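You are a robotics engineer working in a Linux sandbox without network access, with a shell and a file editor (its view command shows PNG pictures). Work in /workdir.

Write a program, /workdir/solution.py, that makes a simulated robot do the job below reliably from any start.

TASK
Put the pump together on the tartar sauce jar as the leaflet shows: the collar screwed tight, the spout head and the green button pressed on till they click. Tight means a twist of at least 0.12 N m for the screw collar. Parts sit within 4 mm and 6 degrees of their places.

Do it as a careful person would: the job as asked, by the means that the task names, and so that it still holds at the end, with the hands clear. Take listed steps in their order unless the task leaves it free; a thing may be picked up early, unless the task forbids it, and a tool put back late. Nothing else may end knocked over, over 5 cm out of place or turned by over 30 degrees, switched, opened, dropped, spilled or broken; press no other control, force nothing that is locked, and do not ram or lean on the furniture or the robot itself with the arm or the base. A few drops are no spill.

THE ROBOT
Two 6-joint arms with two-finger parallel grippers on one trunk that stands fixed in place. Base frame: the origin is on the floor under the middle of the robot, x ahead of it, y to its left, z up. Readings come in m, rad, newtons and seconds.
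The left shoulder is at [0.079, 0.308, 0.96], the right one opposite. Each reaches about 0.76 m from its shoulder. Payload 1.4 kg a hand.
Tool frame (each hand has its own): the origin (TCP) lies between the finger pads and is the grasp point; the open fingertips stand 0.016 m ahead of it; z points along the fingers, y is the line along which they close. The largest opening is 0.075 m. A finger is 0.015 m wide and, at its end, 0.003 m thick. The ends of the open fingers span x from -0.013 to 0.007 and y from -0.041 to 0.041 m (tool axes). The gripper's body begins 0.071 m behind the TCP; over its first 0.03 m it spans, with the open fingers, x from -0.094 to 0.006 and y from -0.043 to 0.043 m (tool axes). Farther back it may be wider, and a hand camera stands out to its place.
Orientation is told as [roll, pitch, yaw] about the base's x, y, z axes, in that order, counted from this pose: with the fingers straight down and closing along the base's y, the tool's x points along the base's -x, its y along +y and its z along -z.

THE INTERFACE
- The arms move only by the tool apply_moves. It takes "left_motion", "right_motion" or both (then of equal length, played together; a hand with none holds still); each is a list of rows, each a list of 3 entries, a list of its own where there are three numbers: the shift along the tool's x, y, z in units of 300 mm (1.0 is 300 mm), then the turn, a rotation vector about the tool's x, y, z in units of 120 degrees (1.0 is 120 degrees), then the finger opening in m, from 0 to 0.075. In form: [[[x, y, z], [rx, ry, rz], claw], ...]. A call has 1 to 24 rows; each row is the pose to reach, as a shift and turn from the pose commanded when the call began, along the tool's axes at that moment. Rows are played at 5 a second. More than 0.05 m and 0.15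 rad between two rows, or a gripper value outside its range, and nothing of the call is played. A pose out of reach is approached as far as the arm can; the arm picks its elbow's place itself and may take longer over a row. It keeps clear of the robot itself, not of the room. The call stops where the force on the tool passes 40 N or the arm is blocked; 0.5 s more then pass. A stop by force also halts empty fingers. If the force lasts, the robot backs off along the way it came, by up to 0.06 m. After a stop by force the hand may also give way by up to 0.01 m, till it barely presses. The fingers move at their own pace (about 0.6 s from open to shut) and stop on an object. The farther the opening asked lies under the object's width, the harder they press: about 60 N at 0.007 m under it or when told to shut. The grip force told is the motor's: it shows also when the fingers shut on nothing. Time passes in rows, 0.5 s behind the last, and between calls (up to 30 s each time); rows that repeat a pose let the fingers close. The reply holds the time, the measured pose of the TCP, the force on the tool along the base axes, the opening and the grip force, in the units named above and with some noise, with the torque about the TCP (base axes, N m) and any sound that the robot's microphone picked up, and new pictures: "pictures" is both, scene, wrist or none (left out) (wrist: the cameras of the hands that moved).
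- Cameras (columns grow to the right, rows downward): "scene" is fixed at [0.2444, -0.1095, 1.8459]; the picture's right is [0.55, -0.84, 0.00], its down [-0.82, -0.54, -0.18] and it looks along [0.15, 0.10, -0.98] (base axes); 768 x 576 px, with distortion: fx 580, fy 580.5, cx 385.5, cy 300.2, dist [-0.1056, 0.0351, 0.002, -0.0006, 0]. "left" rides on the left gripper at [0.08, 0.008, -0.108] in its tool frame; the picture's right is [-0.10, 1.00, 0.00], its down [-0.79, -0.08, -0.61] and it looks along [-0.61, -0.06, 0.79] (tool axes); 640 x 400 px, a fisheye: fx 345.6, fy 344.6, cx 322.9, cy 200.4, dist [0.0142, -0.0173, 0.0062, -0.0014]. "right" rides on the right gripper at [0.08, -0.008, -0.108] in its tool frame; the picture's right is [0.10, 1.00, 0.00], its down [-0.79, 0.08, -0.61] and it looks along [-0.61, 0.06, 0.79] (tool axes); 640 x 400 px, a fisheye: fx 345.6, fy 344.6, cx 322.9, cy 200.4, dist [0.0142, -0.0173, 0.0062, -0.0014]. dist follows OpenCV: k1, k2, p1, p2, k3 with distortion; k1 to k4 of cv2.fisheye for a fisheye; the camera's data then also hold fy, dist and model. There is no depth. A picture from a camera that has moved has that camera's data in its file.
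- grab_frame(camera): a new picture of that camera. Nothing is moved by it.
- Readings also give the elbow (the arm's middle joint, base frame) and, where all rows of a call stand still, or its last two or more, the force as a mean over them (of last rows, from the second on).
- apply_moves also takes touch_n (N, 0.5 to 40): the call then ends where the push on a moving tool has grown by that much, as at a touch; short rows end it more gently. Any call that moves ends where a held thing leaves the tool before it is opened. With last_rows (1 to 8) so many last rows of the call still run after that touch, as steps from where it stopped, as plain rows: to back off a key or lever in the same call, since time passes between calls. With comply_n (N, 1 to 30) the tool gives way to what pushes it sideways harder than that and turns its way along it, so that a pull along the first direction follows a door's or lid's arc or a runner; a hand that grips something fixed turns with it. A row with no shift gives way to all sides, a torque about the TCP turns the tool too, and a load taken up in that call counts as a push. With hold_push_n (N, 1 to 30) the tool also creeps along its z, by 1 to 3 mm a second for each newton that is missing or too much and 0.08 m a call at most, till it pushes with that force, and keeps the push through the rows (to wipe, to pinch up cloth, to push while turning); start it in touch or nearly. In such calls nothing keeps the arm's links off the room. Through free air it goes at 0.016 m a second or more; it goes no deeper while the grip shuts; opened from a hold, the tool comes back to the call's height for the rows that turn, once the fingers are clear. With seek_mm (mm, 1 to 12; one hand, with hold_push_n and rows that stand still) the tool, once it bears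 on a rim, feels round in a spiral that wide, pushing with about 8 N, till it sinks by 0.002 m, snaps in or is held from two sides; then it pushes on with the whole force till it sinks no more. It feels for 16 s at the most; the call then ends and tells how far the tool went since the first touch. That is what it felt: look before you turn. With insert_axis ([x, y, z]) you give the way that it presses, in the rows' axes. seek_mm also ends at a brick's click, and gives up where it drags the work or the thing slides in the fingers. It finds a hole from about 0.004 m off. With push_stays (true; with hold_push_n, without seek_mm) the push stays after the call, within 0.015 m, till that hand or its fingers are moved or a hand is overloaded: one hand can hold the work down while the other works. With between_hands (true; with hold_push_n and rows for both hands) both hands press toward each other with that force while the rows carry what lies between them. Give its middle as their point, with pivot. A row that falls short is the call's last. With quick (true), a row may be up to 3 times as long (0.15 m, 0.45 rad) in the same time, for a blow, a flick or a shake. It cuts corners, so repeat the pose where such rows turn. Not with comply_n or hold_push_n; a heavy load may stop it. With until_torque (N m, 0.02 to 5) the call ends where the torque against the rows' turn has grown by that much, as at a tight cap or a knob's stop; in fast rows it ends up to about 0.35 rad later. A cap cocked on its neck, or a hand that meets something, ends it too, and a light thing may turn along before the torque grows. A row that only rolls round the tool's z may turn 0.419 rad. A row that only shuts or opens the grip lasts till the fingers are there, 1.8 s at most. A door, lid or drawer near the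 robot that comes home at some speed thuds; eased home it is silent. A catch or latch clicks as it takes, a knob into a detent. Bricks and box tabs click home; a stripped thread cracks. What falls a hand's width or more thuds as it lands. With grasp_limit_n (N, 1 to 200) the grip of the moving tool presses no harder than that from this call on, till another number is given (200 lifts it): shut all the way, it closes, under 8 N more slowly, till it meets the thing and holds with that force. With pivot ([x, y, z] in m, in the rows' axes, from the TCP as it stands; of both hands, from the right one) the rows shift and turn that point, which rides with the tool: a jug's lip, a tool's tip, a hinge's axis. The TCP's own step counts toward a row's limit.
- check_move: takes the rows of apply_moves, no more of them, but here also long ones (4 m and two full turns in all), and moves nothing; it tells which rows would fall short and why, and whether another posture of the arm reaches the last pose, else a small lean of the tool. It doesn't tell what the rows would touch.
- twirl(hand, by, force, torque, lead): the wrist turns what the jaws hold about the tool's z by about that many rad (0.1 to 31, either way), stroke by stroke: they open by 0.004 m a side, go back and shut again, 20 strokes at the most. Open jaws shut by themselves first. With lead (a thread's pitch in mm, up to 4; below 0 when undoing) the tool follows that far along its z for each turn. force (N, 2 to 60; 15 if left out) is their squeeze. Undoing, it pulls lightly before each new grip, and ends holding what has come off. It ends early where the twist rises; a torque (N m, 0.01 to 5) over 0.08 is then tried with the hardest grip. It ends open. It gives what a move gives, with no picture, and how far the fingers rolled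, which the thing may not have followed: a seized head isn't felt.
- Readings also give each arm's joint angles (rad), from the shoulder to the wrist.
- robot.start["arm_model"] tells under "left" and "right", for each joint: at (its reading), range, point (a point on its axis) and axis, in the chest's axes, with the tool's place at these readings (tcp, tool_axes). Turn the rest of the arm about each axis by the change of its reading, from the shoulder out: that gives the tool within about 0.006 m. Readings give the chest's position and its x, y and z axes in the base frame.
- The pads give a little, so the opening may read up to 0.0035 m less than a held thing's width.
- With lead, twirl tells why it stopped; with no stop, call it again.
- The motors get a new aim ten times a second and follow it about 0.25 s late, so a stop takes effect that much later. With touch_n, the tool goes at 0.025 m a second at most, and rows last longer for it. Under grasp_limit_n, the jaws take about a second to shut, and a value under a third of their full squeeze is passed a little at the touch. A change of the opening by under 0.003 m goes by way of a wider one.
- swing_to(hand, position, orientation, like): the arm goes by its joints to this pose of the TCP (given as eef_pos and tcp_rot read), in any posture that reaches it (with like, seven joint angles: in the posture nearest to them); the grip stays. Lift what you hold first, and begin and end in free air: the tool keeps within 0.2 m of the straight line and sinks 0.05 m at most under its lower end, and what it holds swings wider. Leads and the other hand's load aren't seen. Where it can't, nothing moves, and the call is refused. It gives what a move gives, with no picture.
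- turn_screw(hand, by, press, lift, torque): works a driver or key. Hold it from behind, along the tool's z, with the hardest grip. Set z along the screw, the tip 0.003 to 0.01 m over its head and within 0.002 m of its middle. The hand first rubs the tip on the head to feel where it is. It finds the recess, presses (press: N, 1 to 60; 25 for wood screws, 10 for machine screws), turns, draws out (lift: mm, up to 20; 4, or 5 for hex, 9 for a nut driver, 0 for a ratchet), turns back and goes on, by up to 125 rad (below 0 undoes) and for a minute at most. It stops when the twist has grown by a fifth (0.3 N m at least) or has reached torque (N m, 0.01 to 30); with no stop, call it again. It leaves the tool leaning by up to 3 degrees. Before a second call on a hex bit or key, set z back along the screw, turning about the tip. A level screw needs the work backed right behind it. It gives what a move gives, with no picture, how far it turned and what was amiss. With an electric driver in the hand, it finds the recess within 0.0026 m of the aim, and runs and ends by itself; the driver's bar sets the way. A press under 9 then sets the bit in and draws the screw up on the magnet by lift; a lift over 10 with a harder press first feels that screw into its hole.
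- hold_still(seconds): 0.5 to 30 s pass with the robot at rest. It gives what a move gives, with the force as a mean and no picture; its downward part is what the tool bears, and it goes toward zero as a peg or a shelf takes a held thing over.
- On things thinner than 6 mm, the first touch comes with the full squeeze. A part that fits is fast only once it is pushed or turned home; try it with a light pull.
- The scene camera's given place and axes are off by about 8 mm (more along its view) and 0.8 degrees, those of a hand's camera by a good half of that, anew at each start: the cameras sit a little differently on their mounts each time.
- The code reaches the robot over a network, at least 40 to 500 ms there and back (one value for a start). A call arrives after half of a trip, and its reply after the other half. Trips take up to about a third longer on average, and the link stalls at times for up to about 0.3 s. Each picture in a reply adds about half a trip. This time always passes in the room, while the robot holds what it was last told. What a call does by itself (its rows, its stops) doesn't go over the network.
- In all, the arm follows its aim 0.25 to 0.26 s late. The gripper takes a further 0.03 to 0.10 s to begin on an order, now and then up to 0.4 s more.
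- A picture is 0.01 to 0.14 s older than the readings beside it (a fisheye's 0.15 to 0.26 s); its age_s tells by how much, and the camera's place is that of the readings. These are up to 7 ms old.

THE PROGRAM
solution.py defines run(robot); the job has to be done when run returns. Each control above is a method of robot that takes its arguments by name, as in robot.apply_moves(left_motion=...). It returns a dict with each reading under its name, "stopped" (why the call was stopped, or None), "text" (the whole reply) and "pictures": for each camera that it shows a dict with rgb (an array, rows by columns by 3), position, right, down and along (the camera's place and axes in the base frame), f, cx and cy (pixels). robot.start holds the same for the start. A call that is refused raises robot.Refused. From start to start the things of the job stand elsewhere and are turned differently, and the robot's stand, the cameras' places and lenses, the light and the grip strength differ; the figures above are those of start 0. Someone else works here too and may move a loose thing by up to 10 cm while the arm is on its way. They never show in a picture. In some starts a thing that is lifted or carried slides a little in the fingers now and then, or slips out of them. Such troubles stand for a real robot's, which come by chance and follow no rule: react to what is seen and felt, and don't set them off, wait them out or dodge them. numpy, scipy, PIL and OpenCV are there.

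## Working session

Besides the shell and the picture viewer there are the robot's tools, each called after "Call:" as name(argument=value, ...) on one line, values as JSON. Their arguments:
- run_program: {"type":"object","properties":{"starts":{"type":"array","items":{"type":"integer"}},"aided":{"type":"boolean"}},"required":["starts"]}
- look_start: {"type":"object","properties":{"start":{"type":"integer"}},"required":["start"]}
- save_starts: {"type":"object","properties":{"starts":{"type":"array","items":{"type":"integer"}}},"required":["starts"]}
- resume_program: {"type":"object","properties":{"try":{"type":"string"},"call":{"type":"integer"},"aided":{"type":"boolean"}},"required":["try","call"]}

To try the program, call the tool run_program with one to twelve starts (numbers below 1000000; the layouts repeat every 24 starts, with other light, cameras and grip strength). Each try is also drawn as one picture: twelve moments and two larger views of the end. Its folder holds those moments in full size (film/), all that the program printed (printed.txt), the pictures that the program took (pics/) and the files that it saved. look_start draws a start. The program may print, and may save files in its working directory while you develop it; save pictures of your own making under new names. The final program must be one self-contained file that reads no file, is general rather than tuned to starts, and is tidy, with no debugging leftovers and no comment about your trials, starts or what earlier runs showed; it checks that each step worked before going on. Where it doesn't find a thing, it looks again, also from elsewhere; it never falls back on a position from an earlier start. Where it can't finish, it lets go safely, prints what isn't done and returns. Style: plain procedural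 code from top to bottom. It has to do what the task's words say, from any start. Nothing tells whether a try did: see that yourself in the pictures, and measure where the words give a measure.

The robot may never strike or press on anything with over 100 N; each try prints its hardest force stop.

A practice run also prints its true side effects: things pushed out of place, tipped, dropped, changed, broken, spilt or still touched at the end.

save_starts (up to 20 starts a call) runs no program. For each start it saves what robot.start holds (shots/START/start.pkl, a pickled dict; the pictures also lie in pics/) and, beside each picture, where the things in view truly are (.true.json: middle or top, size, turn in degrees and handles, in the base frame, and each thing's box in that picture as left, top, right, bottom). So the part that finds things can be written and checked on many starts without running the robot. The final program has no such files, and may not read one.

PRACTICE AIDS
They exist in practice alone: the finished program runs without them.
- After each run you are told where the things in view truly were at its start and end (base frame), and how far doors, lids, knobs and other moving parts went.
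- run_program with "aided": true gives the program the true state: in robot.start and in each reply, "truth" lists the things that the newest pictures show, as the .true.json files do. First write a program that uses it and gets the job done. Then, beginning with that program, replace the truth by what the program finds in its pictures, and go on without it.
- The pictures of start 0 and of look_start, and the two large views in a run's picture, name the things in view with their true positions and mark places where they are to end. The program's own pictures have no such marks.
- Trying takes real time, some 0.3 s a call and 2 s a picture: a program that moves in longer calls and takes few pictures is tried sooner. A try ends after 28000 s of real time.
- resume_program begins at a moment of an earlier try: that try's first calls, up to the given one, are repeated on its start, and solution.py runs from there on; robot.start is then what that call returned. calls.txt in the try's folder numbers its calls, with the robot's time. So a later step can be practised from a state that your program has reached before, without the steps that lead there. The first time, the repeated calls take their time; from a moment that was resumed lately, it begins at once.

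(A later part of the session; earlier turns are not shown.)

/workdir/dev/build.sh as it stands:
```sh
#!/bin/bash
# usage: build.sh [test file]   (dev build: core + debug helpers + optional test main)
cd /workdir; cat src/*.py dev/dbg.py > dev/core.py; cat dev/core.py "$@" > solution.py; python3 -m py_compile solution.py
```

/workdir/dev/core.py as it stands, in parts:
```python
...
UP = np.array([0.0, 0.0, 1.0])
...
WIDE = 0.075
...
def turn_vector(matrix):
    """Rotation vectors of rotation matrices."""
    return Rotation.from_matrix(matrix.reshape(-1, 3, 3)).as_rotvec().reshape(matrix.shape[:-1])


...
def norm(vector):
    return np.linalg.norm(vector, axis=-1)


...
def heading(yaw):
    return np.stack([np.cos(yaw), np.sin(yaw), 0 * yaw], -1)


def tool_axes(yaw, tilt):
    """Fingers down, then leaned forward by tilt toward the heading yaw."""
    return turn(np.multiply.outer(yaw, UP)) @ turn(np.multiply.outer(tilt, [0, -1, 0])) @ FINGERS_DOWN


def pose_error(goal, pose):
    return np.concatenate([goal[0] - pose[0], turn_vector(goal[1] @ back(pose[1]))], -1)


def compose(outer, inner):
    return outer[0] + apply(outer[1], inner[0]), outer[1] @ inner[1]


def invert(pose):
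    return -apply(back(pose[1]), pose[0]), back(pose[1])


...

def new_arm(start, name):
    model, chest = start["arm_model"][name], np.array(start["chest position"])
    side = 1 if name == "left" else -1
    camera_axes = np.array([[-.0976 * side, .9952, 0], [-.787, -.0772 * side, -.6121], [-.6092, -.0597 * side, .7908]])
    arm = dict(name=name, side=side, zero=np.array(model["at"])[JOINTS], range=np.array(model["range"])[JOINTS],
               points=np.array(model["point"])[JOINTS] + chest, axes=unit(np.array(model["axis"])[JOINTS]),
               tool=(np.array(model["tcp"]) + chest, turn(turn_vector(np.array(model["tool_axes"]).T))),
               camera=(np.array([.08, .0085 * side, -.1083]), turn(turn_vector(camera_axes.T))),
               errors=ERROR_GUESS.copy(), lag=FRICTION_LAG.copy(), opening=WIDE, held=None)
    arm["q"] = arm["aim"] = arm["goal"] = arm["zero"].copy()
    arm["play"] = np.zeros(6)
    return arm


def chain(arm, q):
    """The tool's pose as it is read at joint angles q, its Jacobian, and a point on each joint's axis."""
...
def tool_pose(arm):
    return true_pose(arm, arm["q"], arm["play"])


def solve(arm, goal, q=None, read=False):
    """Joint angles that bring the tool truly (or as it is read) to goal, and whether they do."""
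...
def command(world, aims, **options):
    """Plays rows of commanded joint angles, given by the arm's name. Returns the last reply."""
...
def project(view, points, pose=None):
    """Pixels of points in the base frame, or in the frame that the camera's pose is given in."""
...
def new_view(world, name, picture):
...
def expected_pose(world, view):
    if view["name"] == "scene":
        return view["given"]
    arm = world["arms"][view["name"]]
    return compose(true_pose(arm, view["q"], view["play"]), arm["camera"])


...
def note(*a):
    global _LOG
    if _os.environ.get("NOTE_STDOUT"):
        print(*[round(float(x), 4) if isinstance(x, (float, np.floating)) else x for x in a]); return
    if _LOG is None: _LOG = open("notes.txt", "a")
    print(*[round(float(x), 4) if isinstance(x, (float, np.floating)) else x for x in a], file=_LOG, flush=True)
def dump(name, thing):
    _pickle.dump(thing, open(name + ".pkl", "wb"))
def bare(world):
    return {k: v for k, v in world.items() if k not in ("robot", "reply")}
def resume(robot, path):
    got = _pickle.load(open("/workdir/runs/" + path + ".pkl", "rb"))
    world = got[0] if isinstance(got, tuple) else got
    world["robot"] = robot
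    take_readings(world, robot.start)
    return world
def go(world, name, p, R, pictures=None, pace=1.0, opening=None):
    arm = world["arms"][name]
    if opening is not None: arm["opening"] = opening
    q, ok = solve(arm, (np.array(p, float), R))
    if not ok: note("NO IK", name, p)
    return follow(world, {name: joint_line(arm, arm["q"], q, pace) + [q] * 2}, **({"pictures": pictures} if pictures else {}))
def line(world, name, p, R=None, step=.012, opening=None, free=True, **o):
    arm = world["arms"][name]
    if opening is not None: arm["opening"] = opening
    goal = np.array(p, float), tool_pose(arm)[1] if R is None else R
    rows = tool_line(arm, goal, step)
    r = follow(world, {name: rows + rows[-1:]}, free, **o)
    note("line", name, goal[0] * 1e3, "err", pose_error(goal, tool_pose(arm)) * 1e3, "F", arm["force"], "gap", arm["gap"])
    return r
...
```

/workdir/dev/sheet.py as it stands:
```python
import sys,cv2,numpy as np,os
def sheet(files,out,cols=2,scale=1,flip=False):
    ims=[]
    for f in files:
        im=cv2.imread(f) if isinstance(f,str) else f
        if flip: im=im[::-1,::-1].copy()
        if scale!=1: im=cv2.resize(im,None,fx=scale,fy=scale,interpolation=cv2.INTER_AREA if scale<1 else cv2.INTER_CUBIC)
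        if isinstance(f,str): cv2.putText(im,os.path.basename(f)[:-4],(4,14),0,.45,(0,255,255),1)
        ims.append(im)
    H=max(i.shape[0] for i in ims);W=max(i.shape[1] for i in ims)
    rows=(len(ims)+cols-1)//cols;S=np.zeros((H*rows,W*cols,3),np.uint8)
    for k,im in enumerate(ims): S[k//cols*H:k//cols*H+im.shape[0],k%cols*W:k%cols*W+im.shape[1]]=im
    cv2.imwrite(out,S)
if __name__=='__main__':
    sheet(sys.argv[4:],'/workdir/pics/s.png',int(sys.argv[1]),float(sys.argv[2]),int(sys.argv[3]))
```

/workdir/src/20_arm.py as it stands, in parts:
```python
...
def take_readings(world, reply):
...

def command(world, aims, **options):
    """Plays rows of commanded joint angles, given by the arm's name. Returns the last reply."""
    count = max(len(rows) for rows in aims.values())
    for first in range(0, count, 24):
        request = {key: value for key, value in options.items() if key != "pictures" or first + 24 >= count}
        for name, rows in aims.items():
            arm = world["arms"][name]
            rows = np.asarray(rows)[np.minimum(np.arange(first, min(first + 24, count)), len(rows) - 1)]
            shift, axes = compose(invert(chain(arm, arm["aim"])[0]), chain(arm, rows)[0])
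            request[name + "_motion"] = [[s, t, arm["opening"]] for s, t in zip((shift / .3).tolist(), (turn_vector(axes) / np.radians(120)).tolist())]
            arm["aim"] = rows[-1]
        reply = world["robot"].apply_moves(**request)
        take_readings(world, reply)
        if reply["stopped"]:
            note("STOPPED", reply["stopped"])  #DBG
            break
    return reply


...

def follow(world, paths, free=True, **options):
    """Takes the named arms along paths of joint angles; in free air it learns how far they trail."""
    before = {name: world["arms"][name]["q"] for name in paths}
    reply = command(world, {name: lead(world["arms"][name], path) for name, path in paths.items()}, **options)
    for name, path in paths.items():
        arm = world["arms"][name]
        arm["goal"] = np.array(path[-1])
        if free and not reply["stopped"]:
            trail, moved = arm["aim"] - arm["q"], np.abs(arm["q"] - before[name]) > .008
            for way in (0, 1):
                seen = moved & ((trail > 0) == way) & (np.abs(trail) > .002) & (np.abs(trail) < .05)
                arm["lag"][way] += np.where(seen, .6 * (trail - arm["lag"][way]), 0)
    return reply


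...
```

View /workdir/pics/s.png

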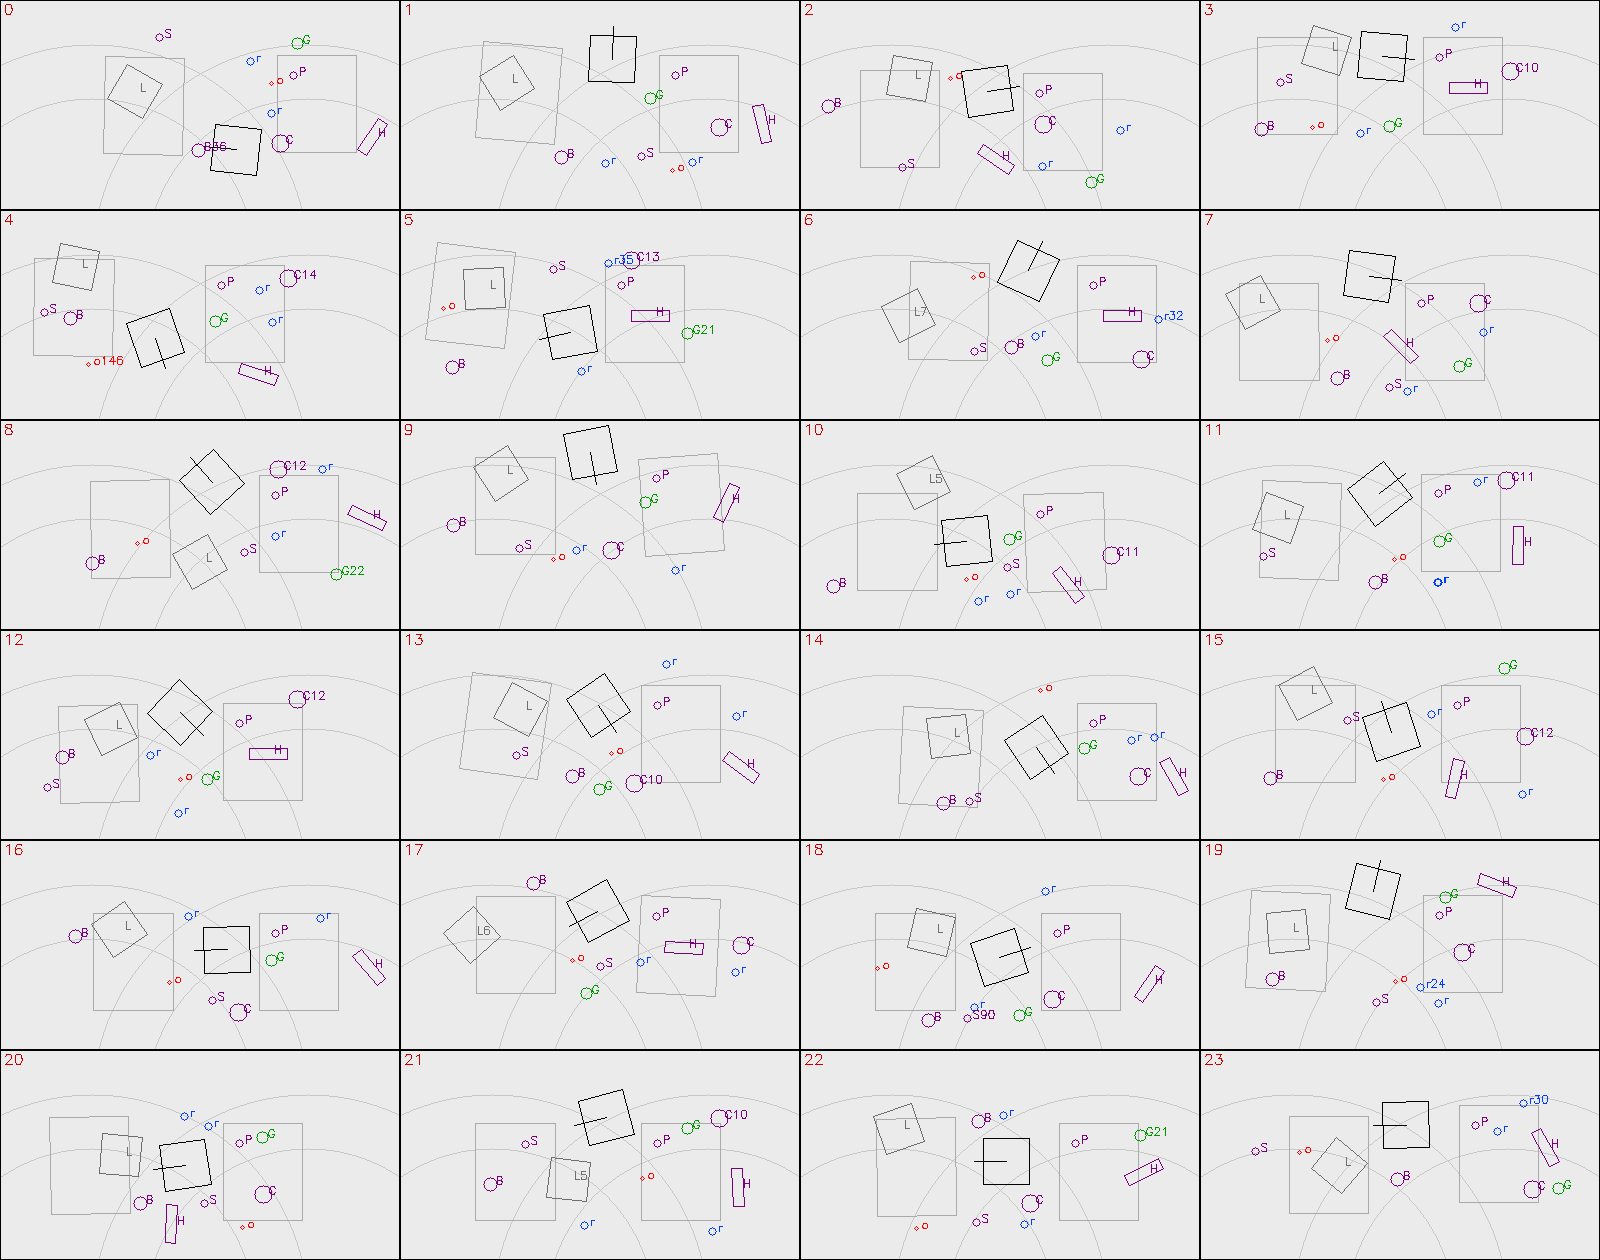

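```bash
cd /workdir && cat >> src/20_arm.py <<'E'
def settle(world, arm, goal, point=np.zeros(3), within=(.0006, .002, .02), tries=14):
    """Nudges the joints through their friction till a point that rides with the tool is where it is at goal.

    The limits are sideways, in height and in angle. Returns whether they were met.
    """
    weights = 1 / np.repeat(within, (2, 1, 3))
    for _ in range(tries):
        pose, jacobian = tool_pose(arm), chain(arm, arm["q"])[1]
        error = pose_error(compose(goal, (point, np.eye(3))), compose(pose, (point, np.eye(3)))) * weights
        if max(norm(error[:2]), abs(error[2]), norm(error[3:])) < 1:
            note("  settled", _, error / weights * 1e3)  #DBG
            return True
        jacobian[:3] += np.cross(jacobian[3:].T, pose[1] @ point).T
        jacobian *= weights[:, None]
        step = np.linalg.solve(jacobian.T @ jacobian + np.diag(JOINT_EASE ** -2), jacobian.T @ error)
        ahead, lag = arm["aim"] - arm["q"], np.where(step > 0, arm["lag"][1], arm["lag"][0])
        ahead = np.where(step > 0, np.maximum(ahead, lag * .7), np.minimum(ahead, lag * .7)) + np.sign(step) * np.clip(np.abs(step) * .8, .001, .04)
        aim = np.where(np.abs(step) > JOINT_QUANTUM, arm["q"] + ahead, arm["q"] + (arm["aim"] - arm["q"]) * .8)
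        if command(world, {arm["name"]: [aim] * 2})["stopped"]:
            break
    note("  unsettled", error / weights * 1e3)  #DBG
    return False


E
python3 - <<'E'
p='/workdir/src/20_arm.py';s=open(p).read()
s=s.replace('''

def new_arm(''','''
# How readily each joint is used for a fine correction, and the least that is worth asking of it.
JOINT_EASE = np.array([.02, .012, .006, .02, .02, .02])
JOINT_QUANTUM = np.array([.0007, .002, .005, .001, .001, .005])


def new_arm(''',1)
open(p,'w').write(s)
E
cat >> dev/dbg.py <<'E'
def min_tilt(arm, p, yaw, lift=.06):
    for tilt in np.arange(0, 1.2, .04):
        if all(solve(arm, (np.array(p) + [0, 0, dz], tool_axes(yaw, tilt)))[1] for dz in (0, lift)): return tilt + .03 * (tilt > 0)
def grip(world, name, opening, **o):
    arm = world["arms"][name]; arm["opening"] = opening
    r = command(world, {name: [arm["aim"]] * 6}, **o); note("grip", name, arm["gap"], r[name + "_gripper_force"], r["text"][-120:] if "click" in r["text"] else "")
    return r
def snap(world, name, tag=None):
    r = world["robot"].grab_frame(camera=name)
    v = new_view(world, name, r["pictures"][name]); v["pose"] = expected_pose(world, v); v["tag"] = tag; v["truth"] = r.get("truth")
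    v["tools"] = {n: tool_pose(a) for n, a in world["arms"].items()}
    world.setdefault("shots", []).append(v)
    return v
def cam_at(arm, eye, target):
    """tool pose with the camera at eye and target in the free part of the picture"""
    d = np.array(target) - eye
    R = tool_axes(np.arctan2(d[1], d[0]), np.arctan2(np.hypot(d[0], d[1]), -d[2]) - .42)
    return np.array(eye) - R @ arm["camera"][0], R
def dev_pick(world, name, p, width, yaw=None, limit=30):
    arm = world["arms"][name]; p = np.array(p, float)
    if yaw is None: yaw = np.arctan2(p[1] - .3 * arm["side"], p[0] - .06)
    tilt = min_tilt(arm, p, yaw); R = tool_axes(yaw, tilt); note("pick", p, yaw, tilt)
    hi = p - R[:, 2] * (.96 - p[2]) * .5 + UP * (.96 - p[2]) * .55
    while not solve(arm, (hi, R))[1]: hi = hi - heading(yaw) * .01
    go(world, name, hi, R, opening=min(WIDE, width + .022))
    line(world, name, p + [0, 0, .045], R); snap(world, name, "pre")
    line(world, name, p + [0, 0, .005], R, step=.008)
    settle(world, arm, (p, R), within=(.001, .0015, .03))
    grip(world, name, 0, grasp_limit_n=limit); snap(world, name, "grip")
    line(world, name, p + [0, 0, .05], R)
    go(world, name, hi, R)
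    return p, R, hi, min(WIDE, width + .022)
def dev_put(world, name, p, R, hi, opening):
    arm = world["arms"][name]
    go(world, name, hi, R); line(world, name, p + [0, 0, .045], R); line(world, name, p + [0, 0, .008], R, step=.008)
    settle(world, arm, (p + [0, 0, .005], R), within=(.001, .002, .03)); line(world, name, p - [0, 0, .001], R, step=.003, free=False)
    grip(world, name, opening); line(world, name, p + [0, 0, .05], R); go(world, name, hi, R)
E
cat > dev/t_e3.py <<'E'
def run(robot):
    world = resume(robot, "006_start1/survey")
    A = world["arms"]
    def park(n): go(world, n, (.27, .4 * A[n]["side"], 1.0), tool_axes(0., .1), opening=None)
    parts = [("barrel", "left", (.346, .106, .866), .042), ("lid", "left", (.554, .259, .782), .044), ("collar", "right", (.429, -.332, .776), .054),
             ("spout", "right", (.439 - .038 * np.cos(.227), -.451 - .038 * np.sin(.227), .771), .03), ("button", "right", (.51, -.14, .759), .038),
             ("plunger", "right", (.575, -.21, .845), .012), ("ring", "right", (.332, -.258, .758), .026), ("spring", "right", (.348, -.116, .80), .023), ("ball", "right", (.311, -.202, .758), .014)]
    try:
        for tag, n, p, w in parts:
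            o = "left" if n == "right" else "right"; s = A[n]["side"]
            park(n); park(o)
            back_ = dev_pick(world, n, p, w, yaw=.227 if tag == "spout" else None)
            A[o]["opening"] = WIDE
            H = np.array([.36, .06 * s, 1.03 if tag in ("barrel", "plunger") else 1.0])
            go(world, n, H, tool_axes(-.67 * s, .1)); snap(world, n, tag)
            T = tool_pose(A[n])[0] - [0, 0, .035 if tag in ("barrel", "plunger", "spring") else .012]
            for dist, az, el in [(.19, .95, .25), (.17, .95, -.3)] + ([(.2, 1.35, -.1)] if tag in ("barrel", "spout") else []):
                eye = T - dist * np.cos(el) * heading(np.array(az * s)) + UP * dist * np.sin(el)
                go(world, o, *cam_at(A[o], eye, T)); snap(world, o, tag)
            park(o)
            dev_put(world, n, *back_)
    finally:
        dump("shots", bare(world))
E
dev/build.sh dev/t_e3.py; cd dev; NOTE_STDOUT=1 python3 -c "
from core import *
import pickle
w=pickle.load(open('../runs/006_start1/survey.pkl','rb'))[0];A=w['arms']
for n,o in (('left','right'),('right','left')):
  s=A[n]['side']
  for z in (1.03,1.0):
    H=np.array([.36,.06*s,z]);print(solve(A[n],(H,tool_axes(-.67*s,.1))));T=H-[0,0,.02]
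    for dist, az, el in [(.19, .95, .25), (.17, .95, -.3),(.2, 1.35, -.1)]:
        eye = T - dist * np.cos(el) * heading(np.array(az * s)) + UP * dist * np.sin(el)
        P=cam_at(A[o], eye, T);print('  ',eye,P[0],solve(A[o],P))
"
```

```text
(array([0.68, 0.61, 0.79, 1.49, 1.58, 0.07]), np.False_)
   [ 0.25 -0.09  1.06] [0.33 0.02 1.05] (array([ 0.84, -0.03,  1.79,  0.47,  1.48, -0.09]), np.True_)
   [ 0.27 -0.07  0.96] [0.33 0.03 1.03] (array([ 0.82, -0.17,  2.47, -0.63,  1.43, -0.04]), np.True_)
   [ 0.32 -0.13  0.99] [ 0.34 -0.01  1.03] (array([ 0.55, -0.12,  2.18, -0.06,  0.81, -0.34]), np.True_)
(array([0.68, 0.55, 1.03, 1.45, 1.58, 0.07]), np.True_)
   [ 0.25 -0.09  1.03] [0.33 0.02 1.02] (array([ 0.84, -0.03,  1.91,  0.35,  1.48, -0.09]), np.True_)
   [ 0.27 -0.07  0.93] [0.33 0.03 1.  ] (array([ 0.82, -0.09,  2.54, -0.78,  1.43, -0.04]), np.True_)
   [ 0.32 -0.13  0.96] [ 0.34 -0.01  1.  ] (array([ 0.55, -0.08,  2.27, -0.19,  0.81, -0.34]), np.True_)
(array([ 0.67,  0.61,  0.79,  1.49,  1.56, -0.02]), np.False_)
   [0.25 0.09 1.06] [ 0.32 -0.03  1.05] (array([ 0.88, -0.04,  1.81,  0.46,  1.52,  0.01]), np.True_)
   [0.27 0.07 0.96] [ 0.33 -0.03  1.02] (array([ 0.86, -0.17,  2.48, -0.64,  1.49,  0.05]), np.True_)
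   [0.32 0.13 0.99] [0.33 0.01 1.03] (array([ 0.58, -0.15,  2.22, -0.08,  0.86, -0.24]), np.True_)
(array([ 0.67,  0.55,  1.03,  1.45,  1.56, -0.02]), np.True_)
   [0.25 0.09 1.03] [ 0.32 -0.03  1.02] (array([ 0.88, -0.04,  1.92,  0.34,  1.52,  0.01]), np.True_)
   [0.27 0.07 0.93] [ 0.33 -0.03  0.99] (array([ 0.86, -0.09,  2.55, -0.79,  1.49,  0.05]), np.True_)
   [0.32 0.13 0.96] [0.33 0.01 1.  ] (array([ 0.58, -0.11,  2.31, -0.21,  0.86, -0.24]), np.True_)
```

```bash
cd /workdir && python3 - <<'E'
p='dev/t_e3.py';s=open(p).read()
s=s.replace('H = np.array([.36, .06 * s, 1.03 if tag in ("barrel", "plunger") else 1.0])','H = np.array([.37, .08 * s, 1.02 if tag in ("barrel", "plunger") else .98])').replace('tool_axes(-.67 * s, .1)','tool_axes(-.63 * s, .15)')
s=s.replace('[(.19, .95, .25), (.17, .95, -.3)] + ([(.2, 1.35, -.1)] if tag in ("barrel", "spout") else [])','[(.2, .95, .3), (.2, .95, -.1)]')
s=s.replace('''            park(o)
            dev_put''','''            go(world, n, H, tool_axes(-1.1 * s, 1.0)); snap(world, o, tag)
            go(world, n, H, tool_axes(-.63 * s, .15))
            park(o)
            dev_put''').replace('A[o]["opening"] = WIDE','A[o]["opening"] = WIDE')
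open(p,'w').write(s)
E
dev/build.sh dev/t_e3.py
```

```text
(no output)
```

Call:
resume_program(try="006_start1", call=11, aided=true)

```text
start 1: the program crashed; ended at 428 s after 181 calls; force stops 0; side effects: none; picture: runs/010_start1/film.png
truly, at the start (base frame, m): steel sauce jar middle [0.619, -0.034, 0.802], turned 178.0 degrees; square jar lid middle [0.554, 0.259, 0.765], turned 32.0 degrees; pump barrel middle [0.346, 0.106, 0.807], turned 129.0 degrees; valve ball middle [0.311, -0.202, 0.747], turned -91.0 degrees; pump spring middle [0.348, -0.116, 0.775], turned 145.0 degrees; pump plunger middle [0.575, -0.21, 0.8], turned -90.0 degrees; portion ring middle [0.329, -0.015, 0.745], turned 140.0 degrees; portion ring middle [0.332, -0.258, 0.745], turned -150.0 degrees; screw collar middle [0.429, -0.332, 0.763], turned 10.0 degrees; spout head middle [0.439, -0.451, 0.758], turned 13.0 degrees; push button middle [0.51, -0.14, 0.748], turned 172.0 degrees; grey spout board middle [0.495, -0.275, 0.75], turned -90.0 degrees; grey pump board middle [0.525, 0.225, 0.755], turned -95.0 degrees
truly, at the end (base frame, m): steel sauce jar middle [0.619, -0.033, 0.802], turned 178.0 degrees; square jar lid middle [0.555, 0.256, 0.765], turned 34.0 degrees; pump barrel middle [0.347, 0.106, 0.807], turned 129.0 degrees; valve ball middle [0.311, -0.202, 0.747], turned -91.0 degrees; pump spring middle [0.348, -0.116, 0.775], turned 145.0 degrees; pump plunger middle [0.575, -0.21, 0.801], turned -90.0 degrees; portion ring middle [0.329, -0.015, 0.745], turned 140.0 degrees; portion ring middle [0.332, -0.258, 0.745], turned -150.0 degrees; screw collar middle [0.432, -0.334, 0.763], turned 10.0 degrees; spout head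 middle [0.443, -0.454, 0.758], turned 14.0 degrees; push button middle [0.51, -0.14, 0.748], turned 172.0 degrees; grey spout board middle [0.495, -0.275, 0.75], turned -90.0 degrees; grey pump board middle [0.525, 0.225, 0.755], turned -95.0 degrees; sauce pump leaflet middle [0.844, -0.039, 0.873], turned -89.0 degrees
Traceback (most recent call last):
  File "solution.py", line 644, in run
    back_ = dev_pick(world, n, p, w, yaw=.227 if tag == "spout" else None)
  File "solution.py", line 623, in dev_pick
    settle(world, arm, (p, R), within=(.001, .0015, .03))
    ~~~~~~^^^^^^^^^^^^^^^^^^^^^^^^^^^^^^^^^^^^^^^^^^^^^^^
  File "solution.py", line 265, in settle
    if command(world, {arm["name"]: [aim] * 2})["stopped"]:
       ~~~~~~~^^^^^^^^^^^^^^^^^^^^^^^^^^^^^^^^^
  File "solution.py", line 189, in command
    reply = world["robot"].apply_moves(**request)
Refused: row 1 steps farther than a row can; nothing moved
```

```bash
cd /workdir && grep -v ^line runs/010_start1/notes.txt | cut -c1-150
```

```text
pick [0.35 0.11 0.87] -0.596 0.0
  settled 2 [-0.5   0.26 -1.3   0.46  0.22  4.66]
grip left 0.0399 30.6 
  settled 3 [-0.11  0.28 -1.    0.24 -0.34  1.99]
grip left 0.0637 0.0 
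pick [0.55 0.26 0.78] -0.0828 0.11
  settled 2 [ 0.67 -0.71  0.83  0.54 -2.71  2.82]
grip left 0.0419 30.4 
  settled 4 [-0.08 -0.27  1.75  0.34 13.08  1.47]
grip left 0.0653 0.1 
pick [ 0.43 -0.33  0.78] -0.0865 0.0
  settled 3 [ 0.75  0.07 -0.39 -2.35 -1.92  2.68]
grip right 0.0514 30.7 
  settled 1 [-0.25  0.31 -0.01  2.92  4.24 -1.6 ]
grip right 0.0748 0.1 
pick [ 0.4  -0.46  0.77] 0.227 0.0
  settled 6 [-0.46  0.21 -0.43 -2.45 -0.4  -3.49]
grip right 0.0101 28.7 
  settled 3 [-0.12 -0.19 -0.68  2.72  2.93 -5.82]
grip right 0.0519 0.1 
pick [ 0.51 -0.14  0.76] 0.3416 0.0
STOPPED stopped in row 2 (right hand): the arm was blocked (hand on something outside); the commanded pose is now the measured one
  unsettled [  4.19  -0.25 -50.49 -53.44 -17.79 -29.9 ]
grip right 0.0 22.4 
STOPPED stopped in row 2 (right hand): the arm was blocked (hand on something outside); the commanded pose is now the measured one
  unsettled [  1.35   1.05 -12.34 -84.14 127.69 -10.84]
grip right 0.0603 0.2 
pick [ 0.57 -0.21  0.84] 0.173 0.31
```

```bash
cd /workdir/dev && cat > shots.py <<'E'
import sys,pickle
from core import *
from sheet import sheet
def crop(v,centre,half=70,scale=4):
    p=project(v,np.array(centre))
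    im=cv2.getRectSubPix(v['rgb'][...,::-1].copy(),(2*half,2*half),tuple(map(float,p)))[::-1,::-1]
    return cv2.resize(im,None,fx=scale,fy=scale,interpolation=cv2.INTER_CUBIC)
if __name__=='__main__':
    w=pickle.load(open(sys.argv[1]+'/shots.pkl','rb'))
    S=w['shots'];print([(i,v['name'],v['tag']) for i,v in enumerate(S)])
    sheet([S[int(i)]['rgb'][...,::-1] for i in sys.argv[4:]],'/workdir/pics/s.png',int(sys.argv[2]),float(sys.argv[3]),1)
E
python3 shots.py ../runs/010_start1 3 1 1 2 3 4 5 7 9 10 11 15 16 17
```

```text
[(0, 'left', 'pre'), (1, 'left', 'grip'), (2, 'left', 'barrel'), (3, 'right', 'barrel'), (4, 'right', 'barrel'), (5, 'right', 'barrel'), (6, 'left', 'pre'), (7, 'left', 'grip'), (8, 'left', 'lid'), (9, 'right', 'lid'), (10, 'right', 'lid'), (11, 'right', 'lid'), (12, 'right', 'pre'), (13, 'right', 'grip'), (14, 'right', 'collar'), (15, 'left', 'collar'), (16, 'left', 'collar'), (17, 'left', 'collar'), (18, 'right', 'pre'), (19, 'right', 'grip'), (20, 'right', 'spout'), (21, 'left', 'spout'), (22, 'left', 'spout'), (23, 'left', 'spout'), (24, 'right', 'pre'), (25, 'right', 'grip'), (26, 'right', 'button'), (27, 'left', 'button'), (28, 'left', 'button'), (29, 'left', 'button'), (30, 'right', 'pre')]
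```

View /workdir/pics/s.png

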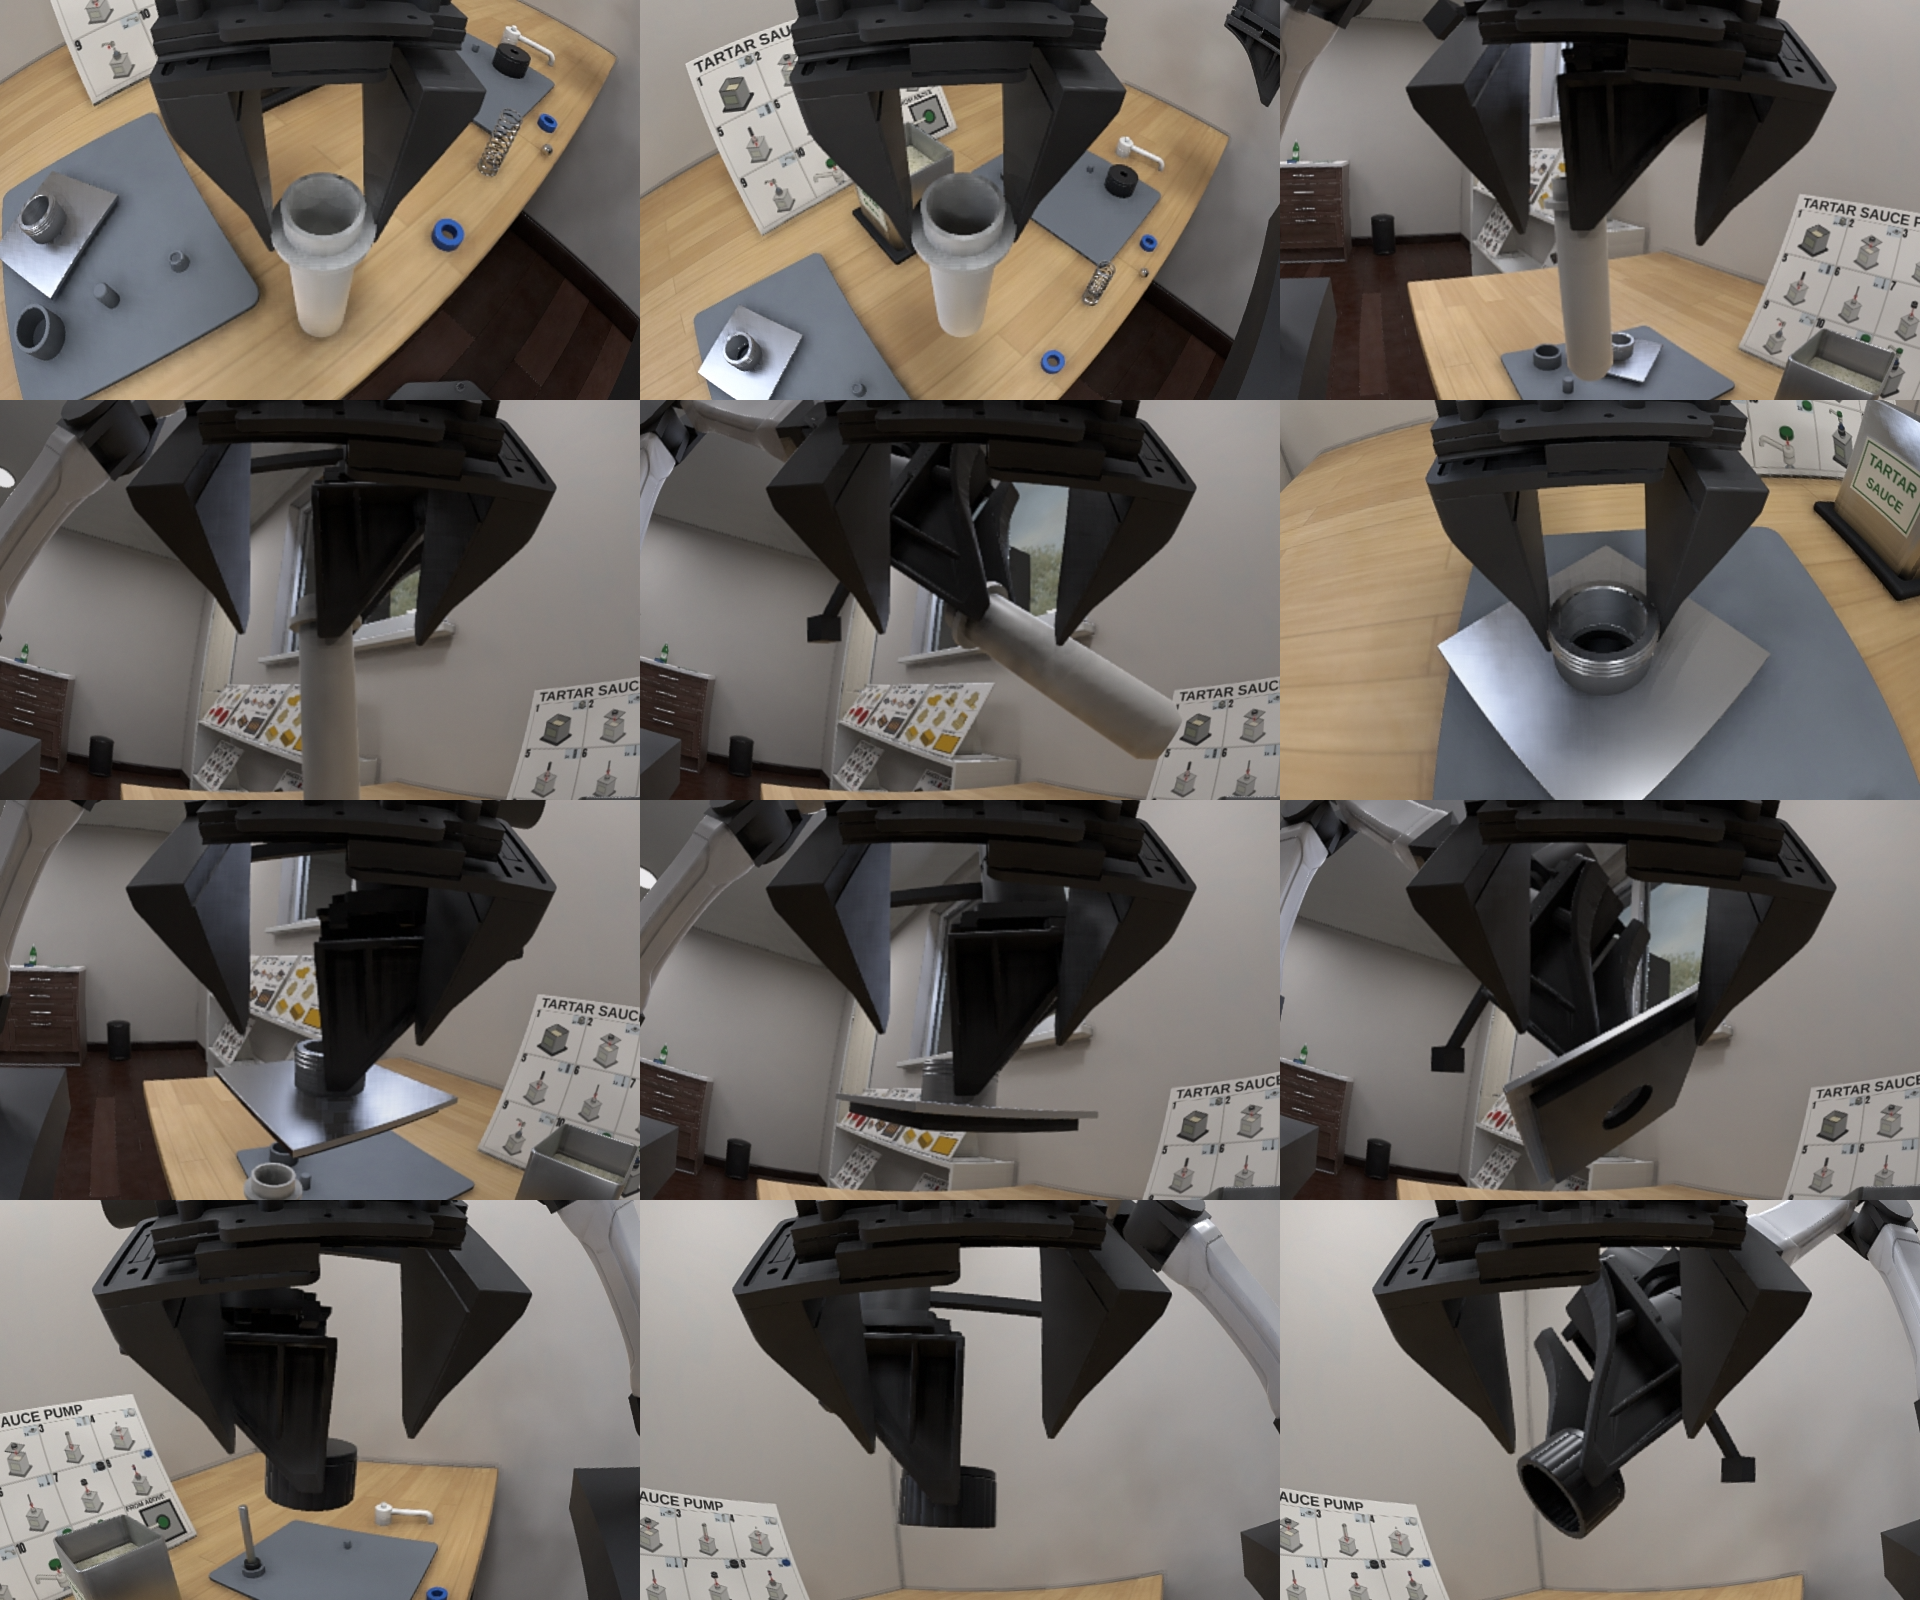

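```bash
cd /workdir && python3 - <<'E'
p='src/20_arm.py';s=open(p).read()
old=s[s.index('def command('):s.index('def follow(')]
new='''def short_rows(arm, aims):
    """The commanded joint angles, with rows put in where a step would be too long for one."""
    rows, last = [], arm["aim"]
    for aim in aims:
        error = pose_error(chain(arm, aim)[0], chain(arm, last)[0])
        rows += list(np.linspace(last, aim, int(max(norm(error[:3]) / .046, norm(error[3:]) / .14)) + 2)[1:])
        last = aim
    return np.array(rows)


def command(world, aims, **options):
    """Plays rows of commanded joint angles, given by the arm's name. Returns the last reply."""
    aims = {name: short_rows(world["arms"][name], rows) for name, rows in aims.items()}
    count = max(len(rows) for rows in aims.values())
    for first in range(0, count, 24):
        request = {key: value for key, value in options.items() if key != "pictures" or first + 24 >= count}
        for name, rows in aims.items():
            arm = world["arms"][name]
            rows = rows[np.minimum(np.arange(first, min(first + 24, count)), len(rows) - 1)]
            shift, axes = compose(invert(chain(arm, arm["aim"])[0]), chain(arm, rows)[0])
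            request[name + "_motion"] = [[s, t, arm["opening"]] for s, t in zip((shift / .3).tolist(), (turn_vector(axes) / np.radians(120)).tolist())]
            arm["aim"] = rows[-1]
        reply = world["robot"].apply_moves(**request)
        take_readings(world, reply)
        if reply["stopped"]:
            note("STOPPED", reply["stopped"])  #DBG
            for name in aims:
                world["arms"][name]["aim"] = world["arms"][name]["q"]
            break
    return reply


def lead(arm, path):
    """Commands that lead each joint along the path by as much as it trails."""
    aims, last, ahead = [], arm["q"], arm["aim"] - arm["q"]
    for q in path:
        moves = np.abs(q - last) > .0015
        ahead = np.where(moves, np.where(q > last, arm["lag"][1], arm["lag"][0]), ahead)
        last = np.where(moves, q, last)
        aims.append(last + ahead)
    return aims


'''
open(p,'w').write(s.replace(old,new))
p='dev/t_e3.py';s=open(p).read()
s=s.replace('for tag, n, p, w in parts:','for tag, n, p, w in parts[5:] + parts[4:5]:').replace('yaw=.227 if tag == "spout" else None','yaw=-1.2 if tag == "button" else -1.2 if tag == "plunger" else None')
s=s.replace('yaw=-1.2 if tag == "button" else -1.2 if tag == "plunger" else None','yaw=-.9 if tag == "button" else -.2 if tag == "plunger" else None').replace("(.2, .95, .3), (.2, .95, -.1)","(.19, .95, .3), (.19, .95, -.1)")
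open(p,'w').write(s)
E
dev/build.sh dev/t_e3.py
```

```text
(no output)
```

Call:
resume_program(try="006_start1", call=11)

```text
start 1: the simulator could not run this start; take another
```

```bash
cd /workdir && grep -v ^line runs/011_start1/notes.txt | cut -c1-150; cd dev; python3 - <<'E'
from shots import *
ims=[]
for run,tags in (('010',('spout',)),('011',('plunger','ring','spring','ball','button'))):
    w=pickle.load(open(f'../runs/{run}_start1/shots.pkl','rb'))
    for v in w['shots']:
        if v['tag'] in tags:
            p,R=v['tools']['right']
            long=v['tag'] in('plunger','spring','spout')
            c=p+R@[-.02*(v['tag']=='spout'),0,.04 if v['tag']=='plunger' else .02 if long else .012]
            ims.append(crop(v,c,105 if long else 52,1.5 if long else 3))
sheet(ims,'/workdir/pics/s.png',4)
E
```

```text
pick [ 0.57 -0.21  0.84] -0.2 0.31
  settled 3 [ 0.47  0.06  1.43 -0.21  1.37  0.48]
grip right 0.0107 26.7 
  settled 10 [-0.47  0.66  0.66  1.04  1.79  4.52]
grip right 0.0337 0.1 
pick [ 0.33 -0.26  0.76] 0.1532 0.0
  settled 3 [-0.68 -0.07 -0.26 -1.6   0.86 -7.54]
grip right 0.0249 30.8 
  settled 2 [ 0.41 -0.68  0.07  1.52 -2.89  1.06]
grip right 0.0481 0.1 
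pick [ 0.35 -0.12  0.8 ] 0.5685 0.0
  settled 3 [-0.    0.91 -0.61 -1.3  -1.05 -0.99]
grip right 0.0211 31.0 
  settled 3 [-0.44  0.56  0.51 -1.71 -2.47  5.14]
grip right 0.0451 0.1 
pick [ 0.31 -0.2   0.76] 0.3722 0.0
  unsettled [ 1.32 -0.75 -0.68 -7.74 -1.45 14.65]
grip right 0.0123 27.5 
  settled 2 [ 0.06  0.26  0.64  0.93 -0.57 -0.96]
grip right 0.0364 0.0 
pick [ 0.51 -0.14  0.76] -0.9 0.0Traceback (most recent call last):
  File "<stdin>", line 4, in <module>
FileNotFoundError: [Errno 2] No such file or directory: '../runs/011_start1/shots.pkl'
```

View /workdir/pics/s.png

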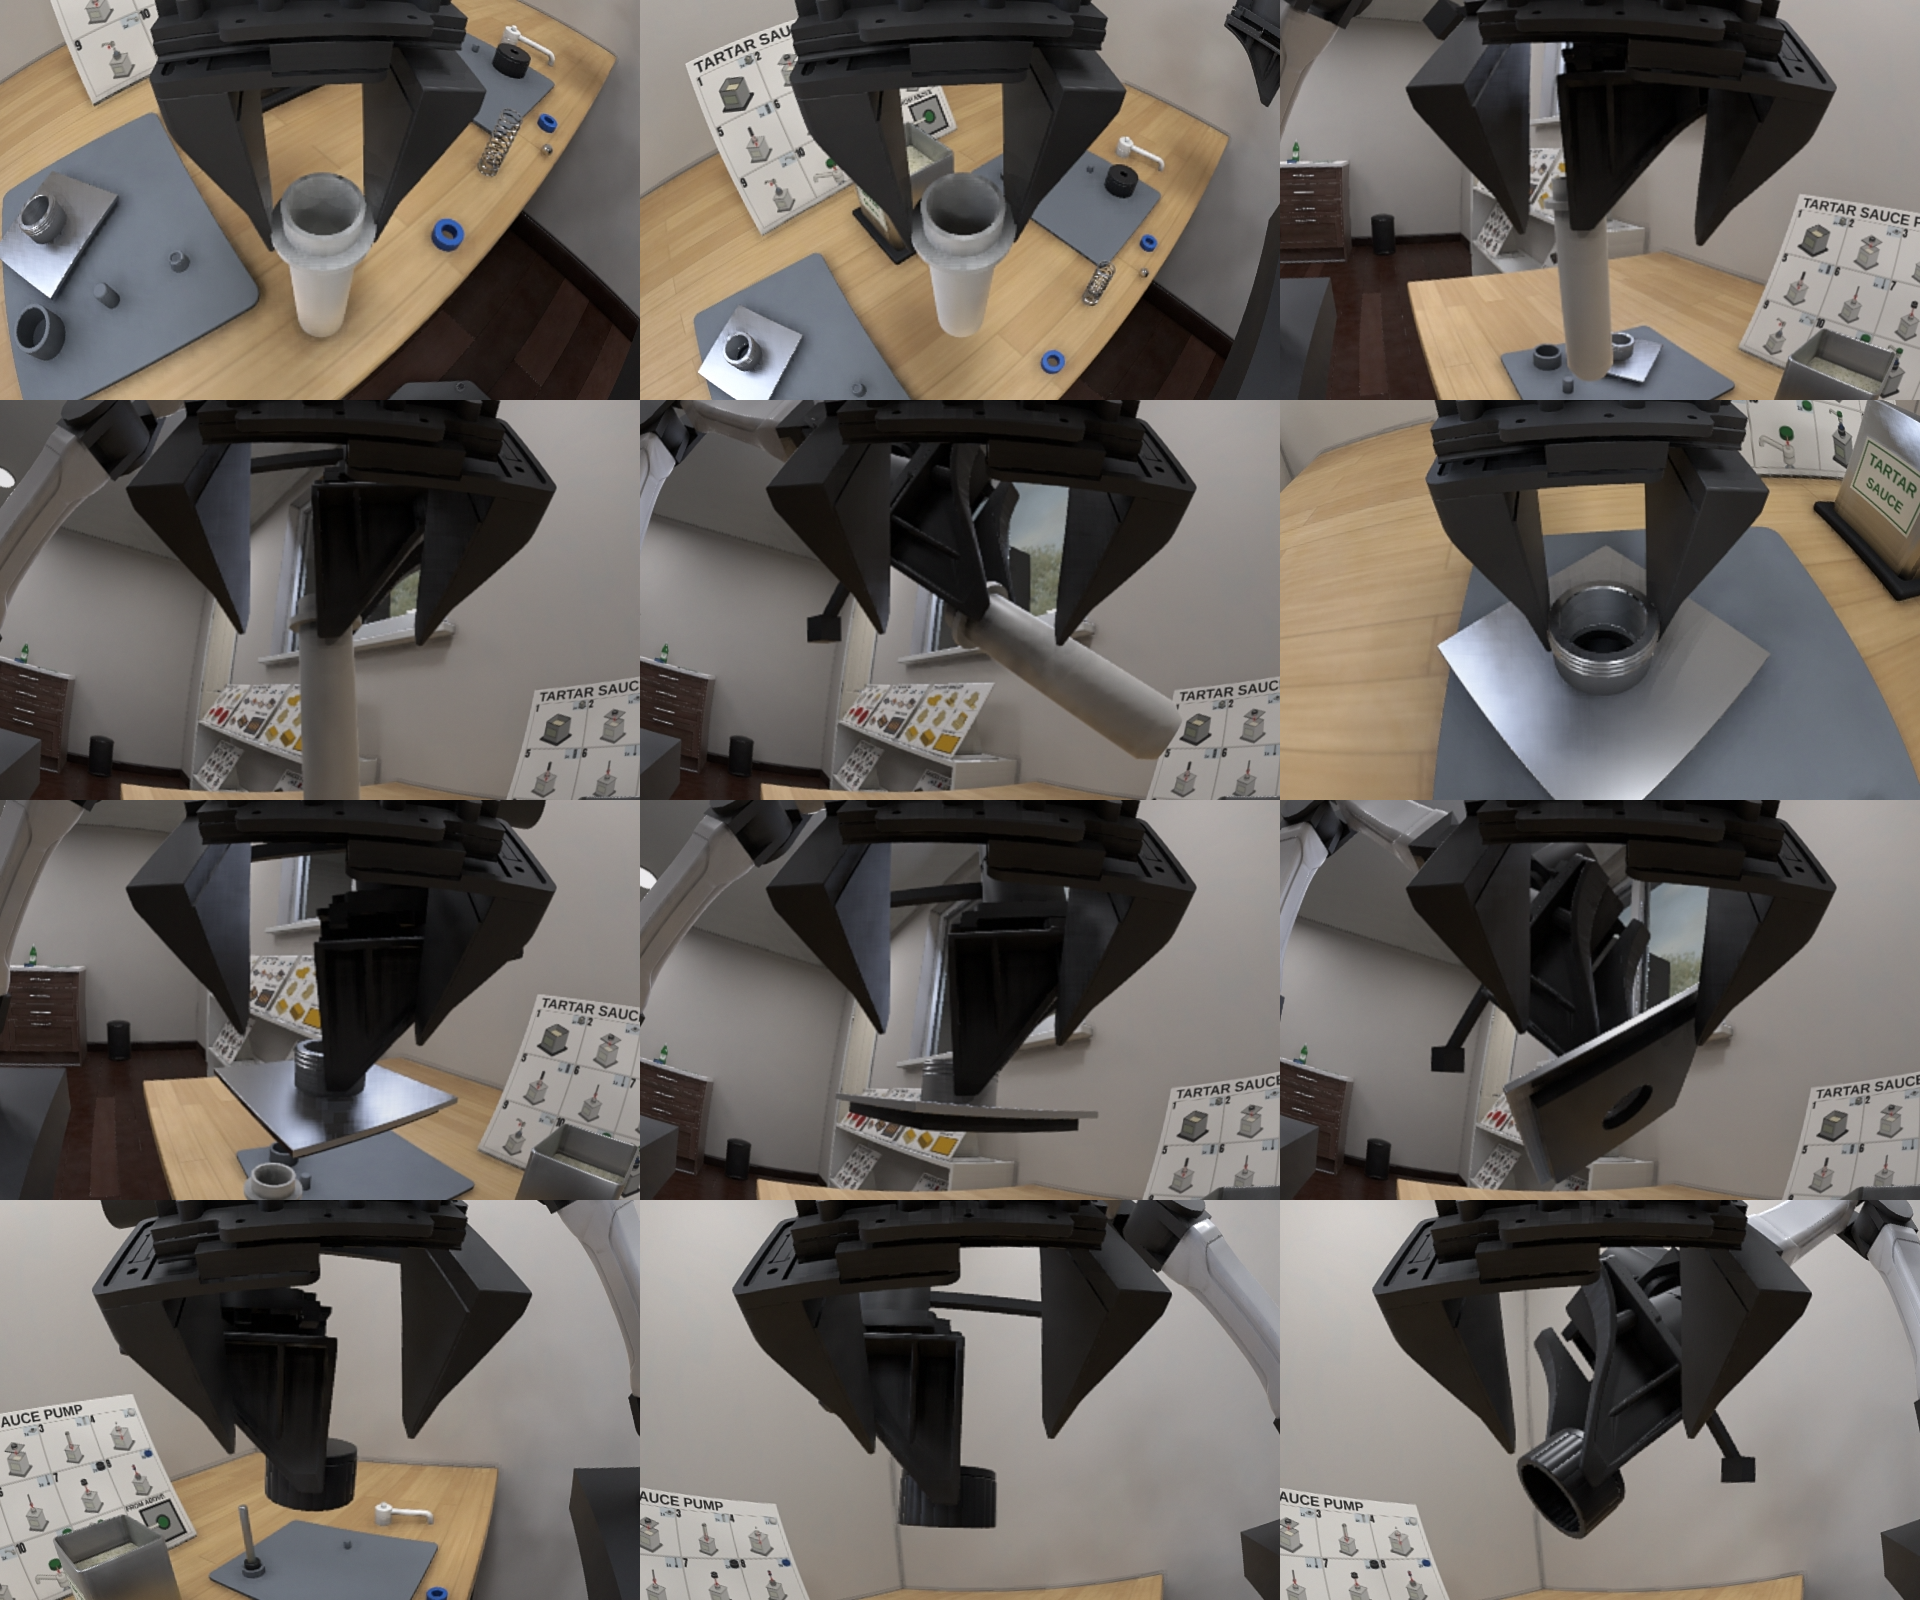

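```bash
cd /workdir && ls runs/011_start1 runs/011_start1/pics | grep -v json | tr '\n' ' '; tail -3 runs/011_start1/notes.txt; df -h /workdir | tail -1; free -m | head -2
```

```text
runs/011_start1: notes.txt pics printed.txt solution.py  runs/011_start1/pics: 017_scene.png 023_right.png 031_right.png 036_right.png 039_left.png 041_left.png 044_left.png 074_right.png 081_right.png 086_right.png 089_left.png 091_left.png 093_left.png 113_right.png 119_right.png 124_right.png 126_left.png 129_left.png 131_left.png 150_right.png 169_right.png 173_right.png 176_left.png 178_left.png 180_left.png grip right 0.0364 0.0 
line right [ 311. -202.  808.] err [-2.07 -1.17 -1.05 -3.1   9.26 -2.55] F [-0.1 -0.6 -2.2] gap 0.0364
pick [ 0.51 -0.14  0.76] -0.9 0.0
/dev/vda        252G  2.0G   80G   3% /
               total        used        free      shared  buff/cache   available
Mem:            3987         294        3652          13         260        3693
```

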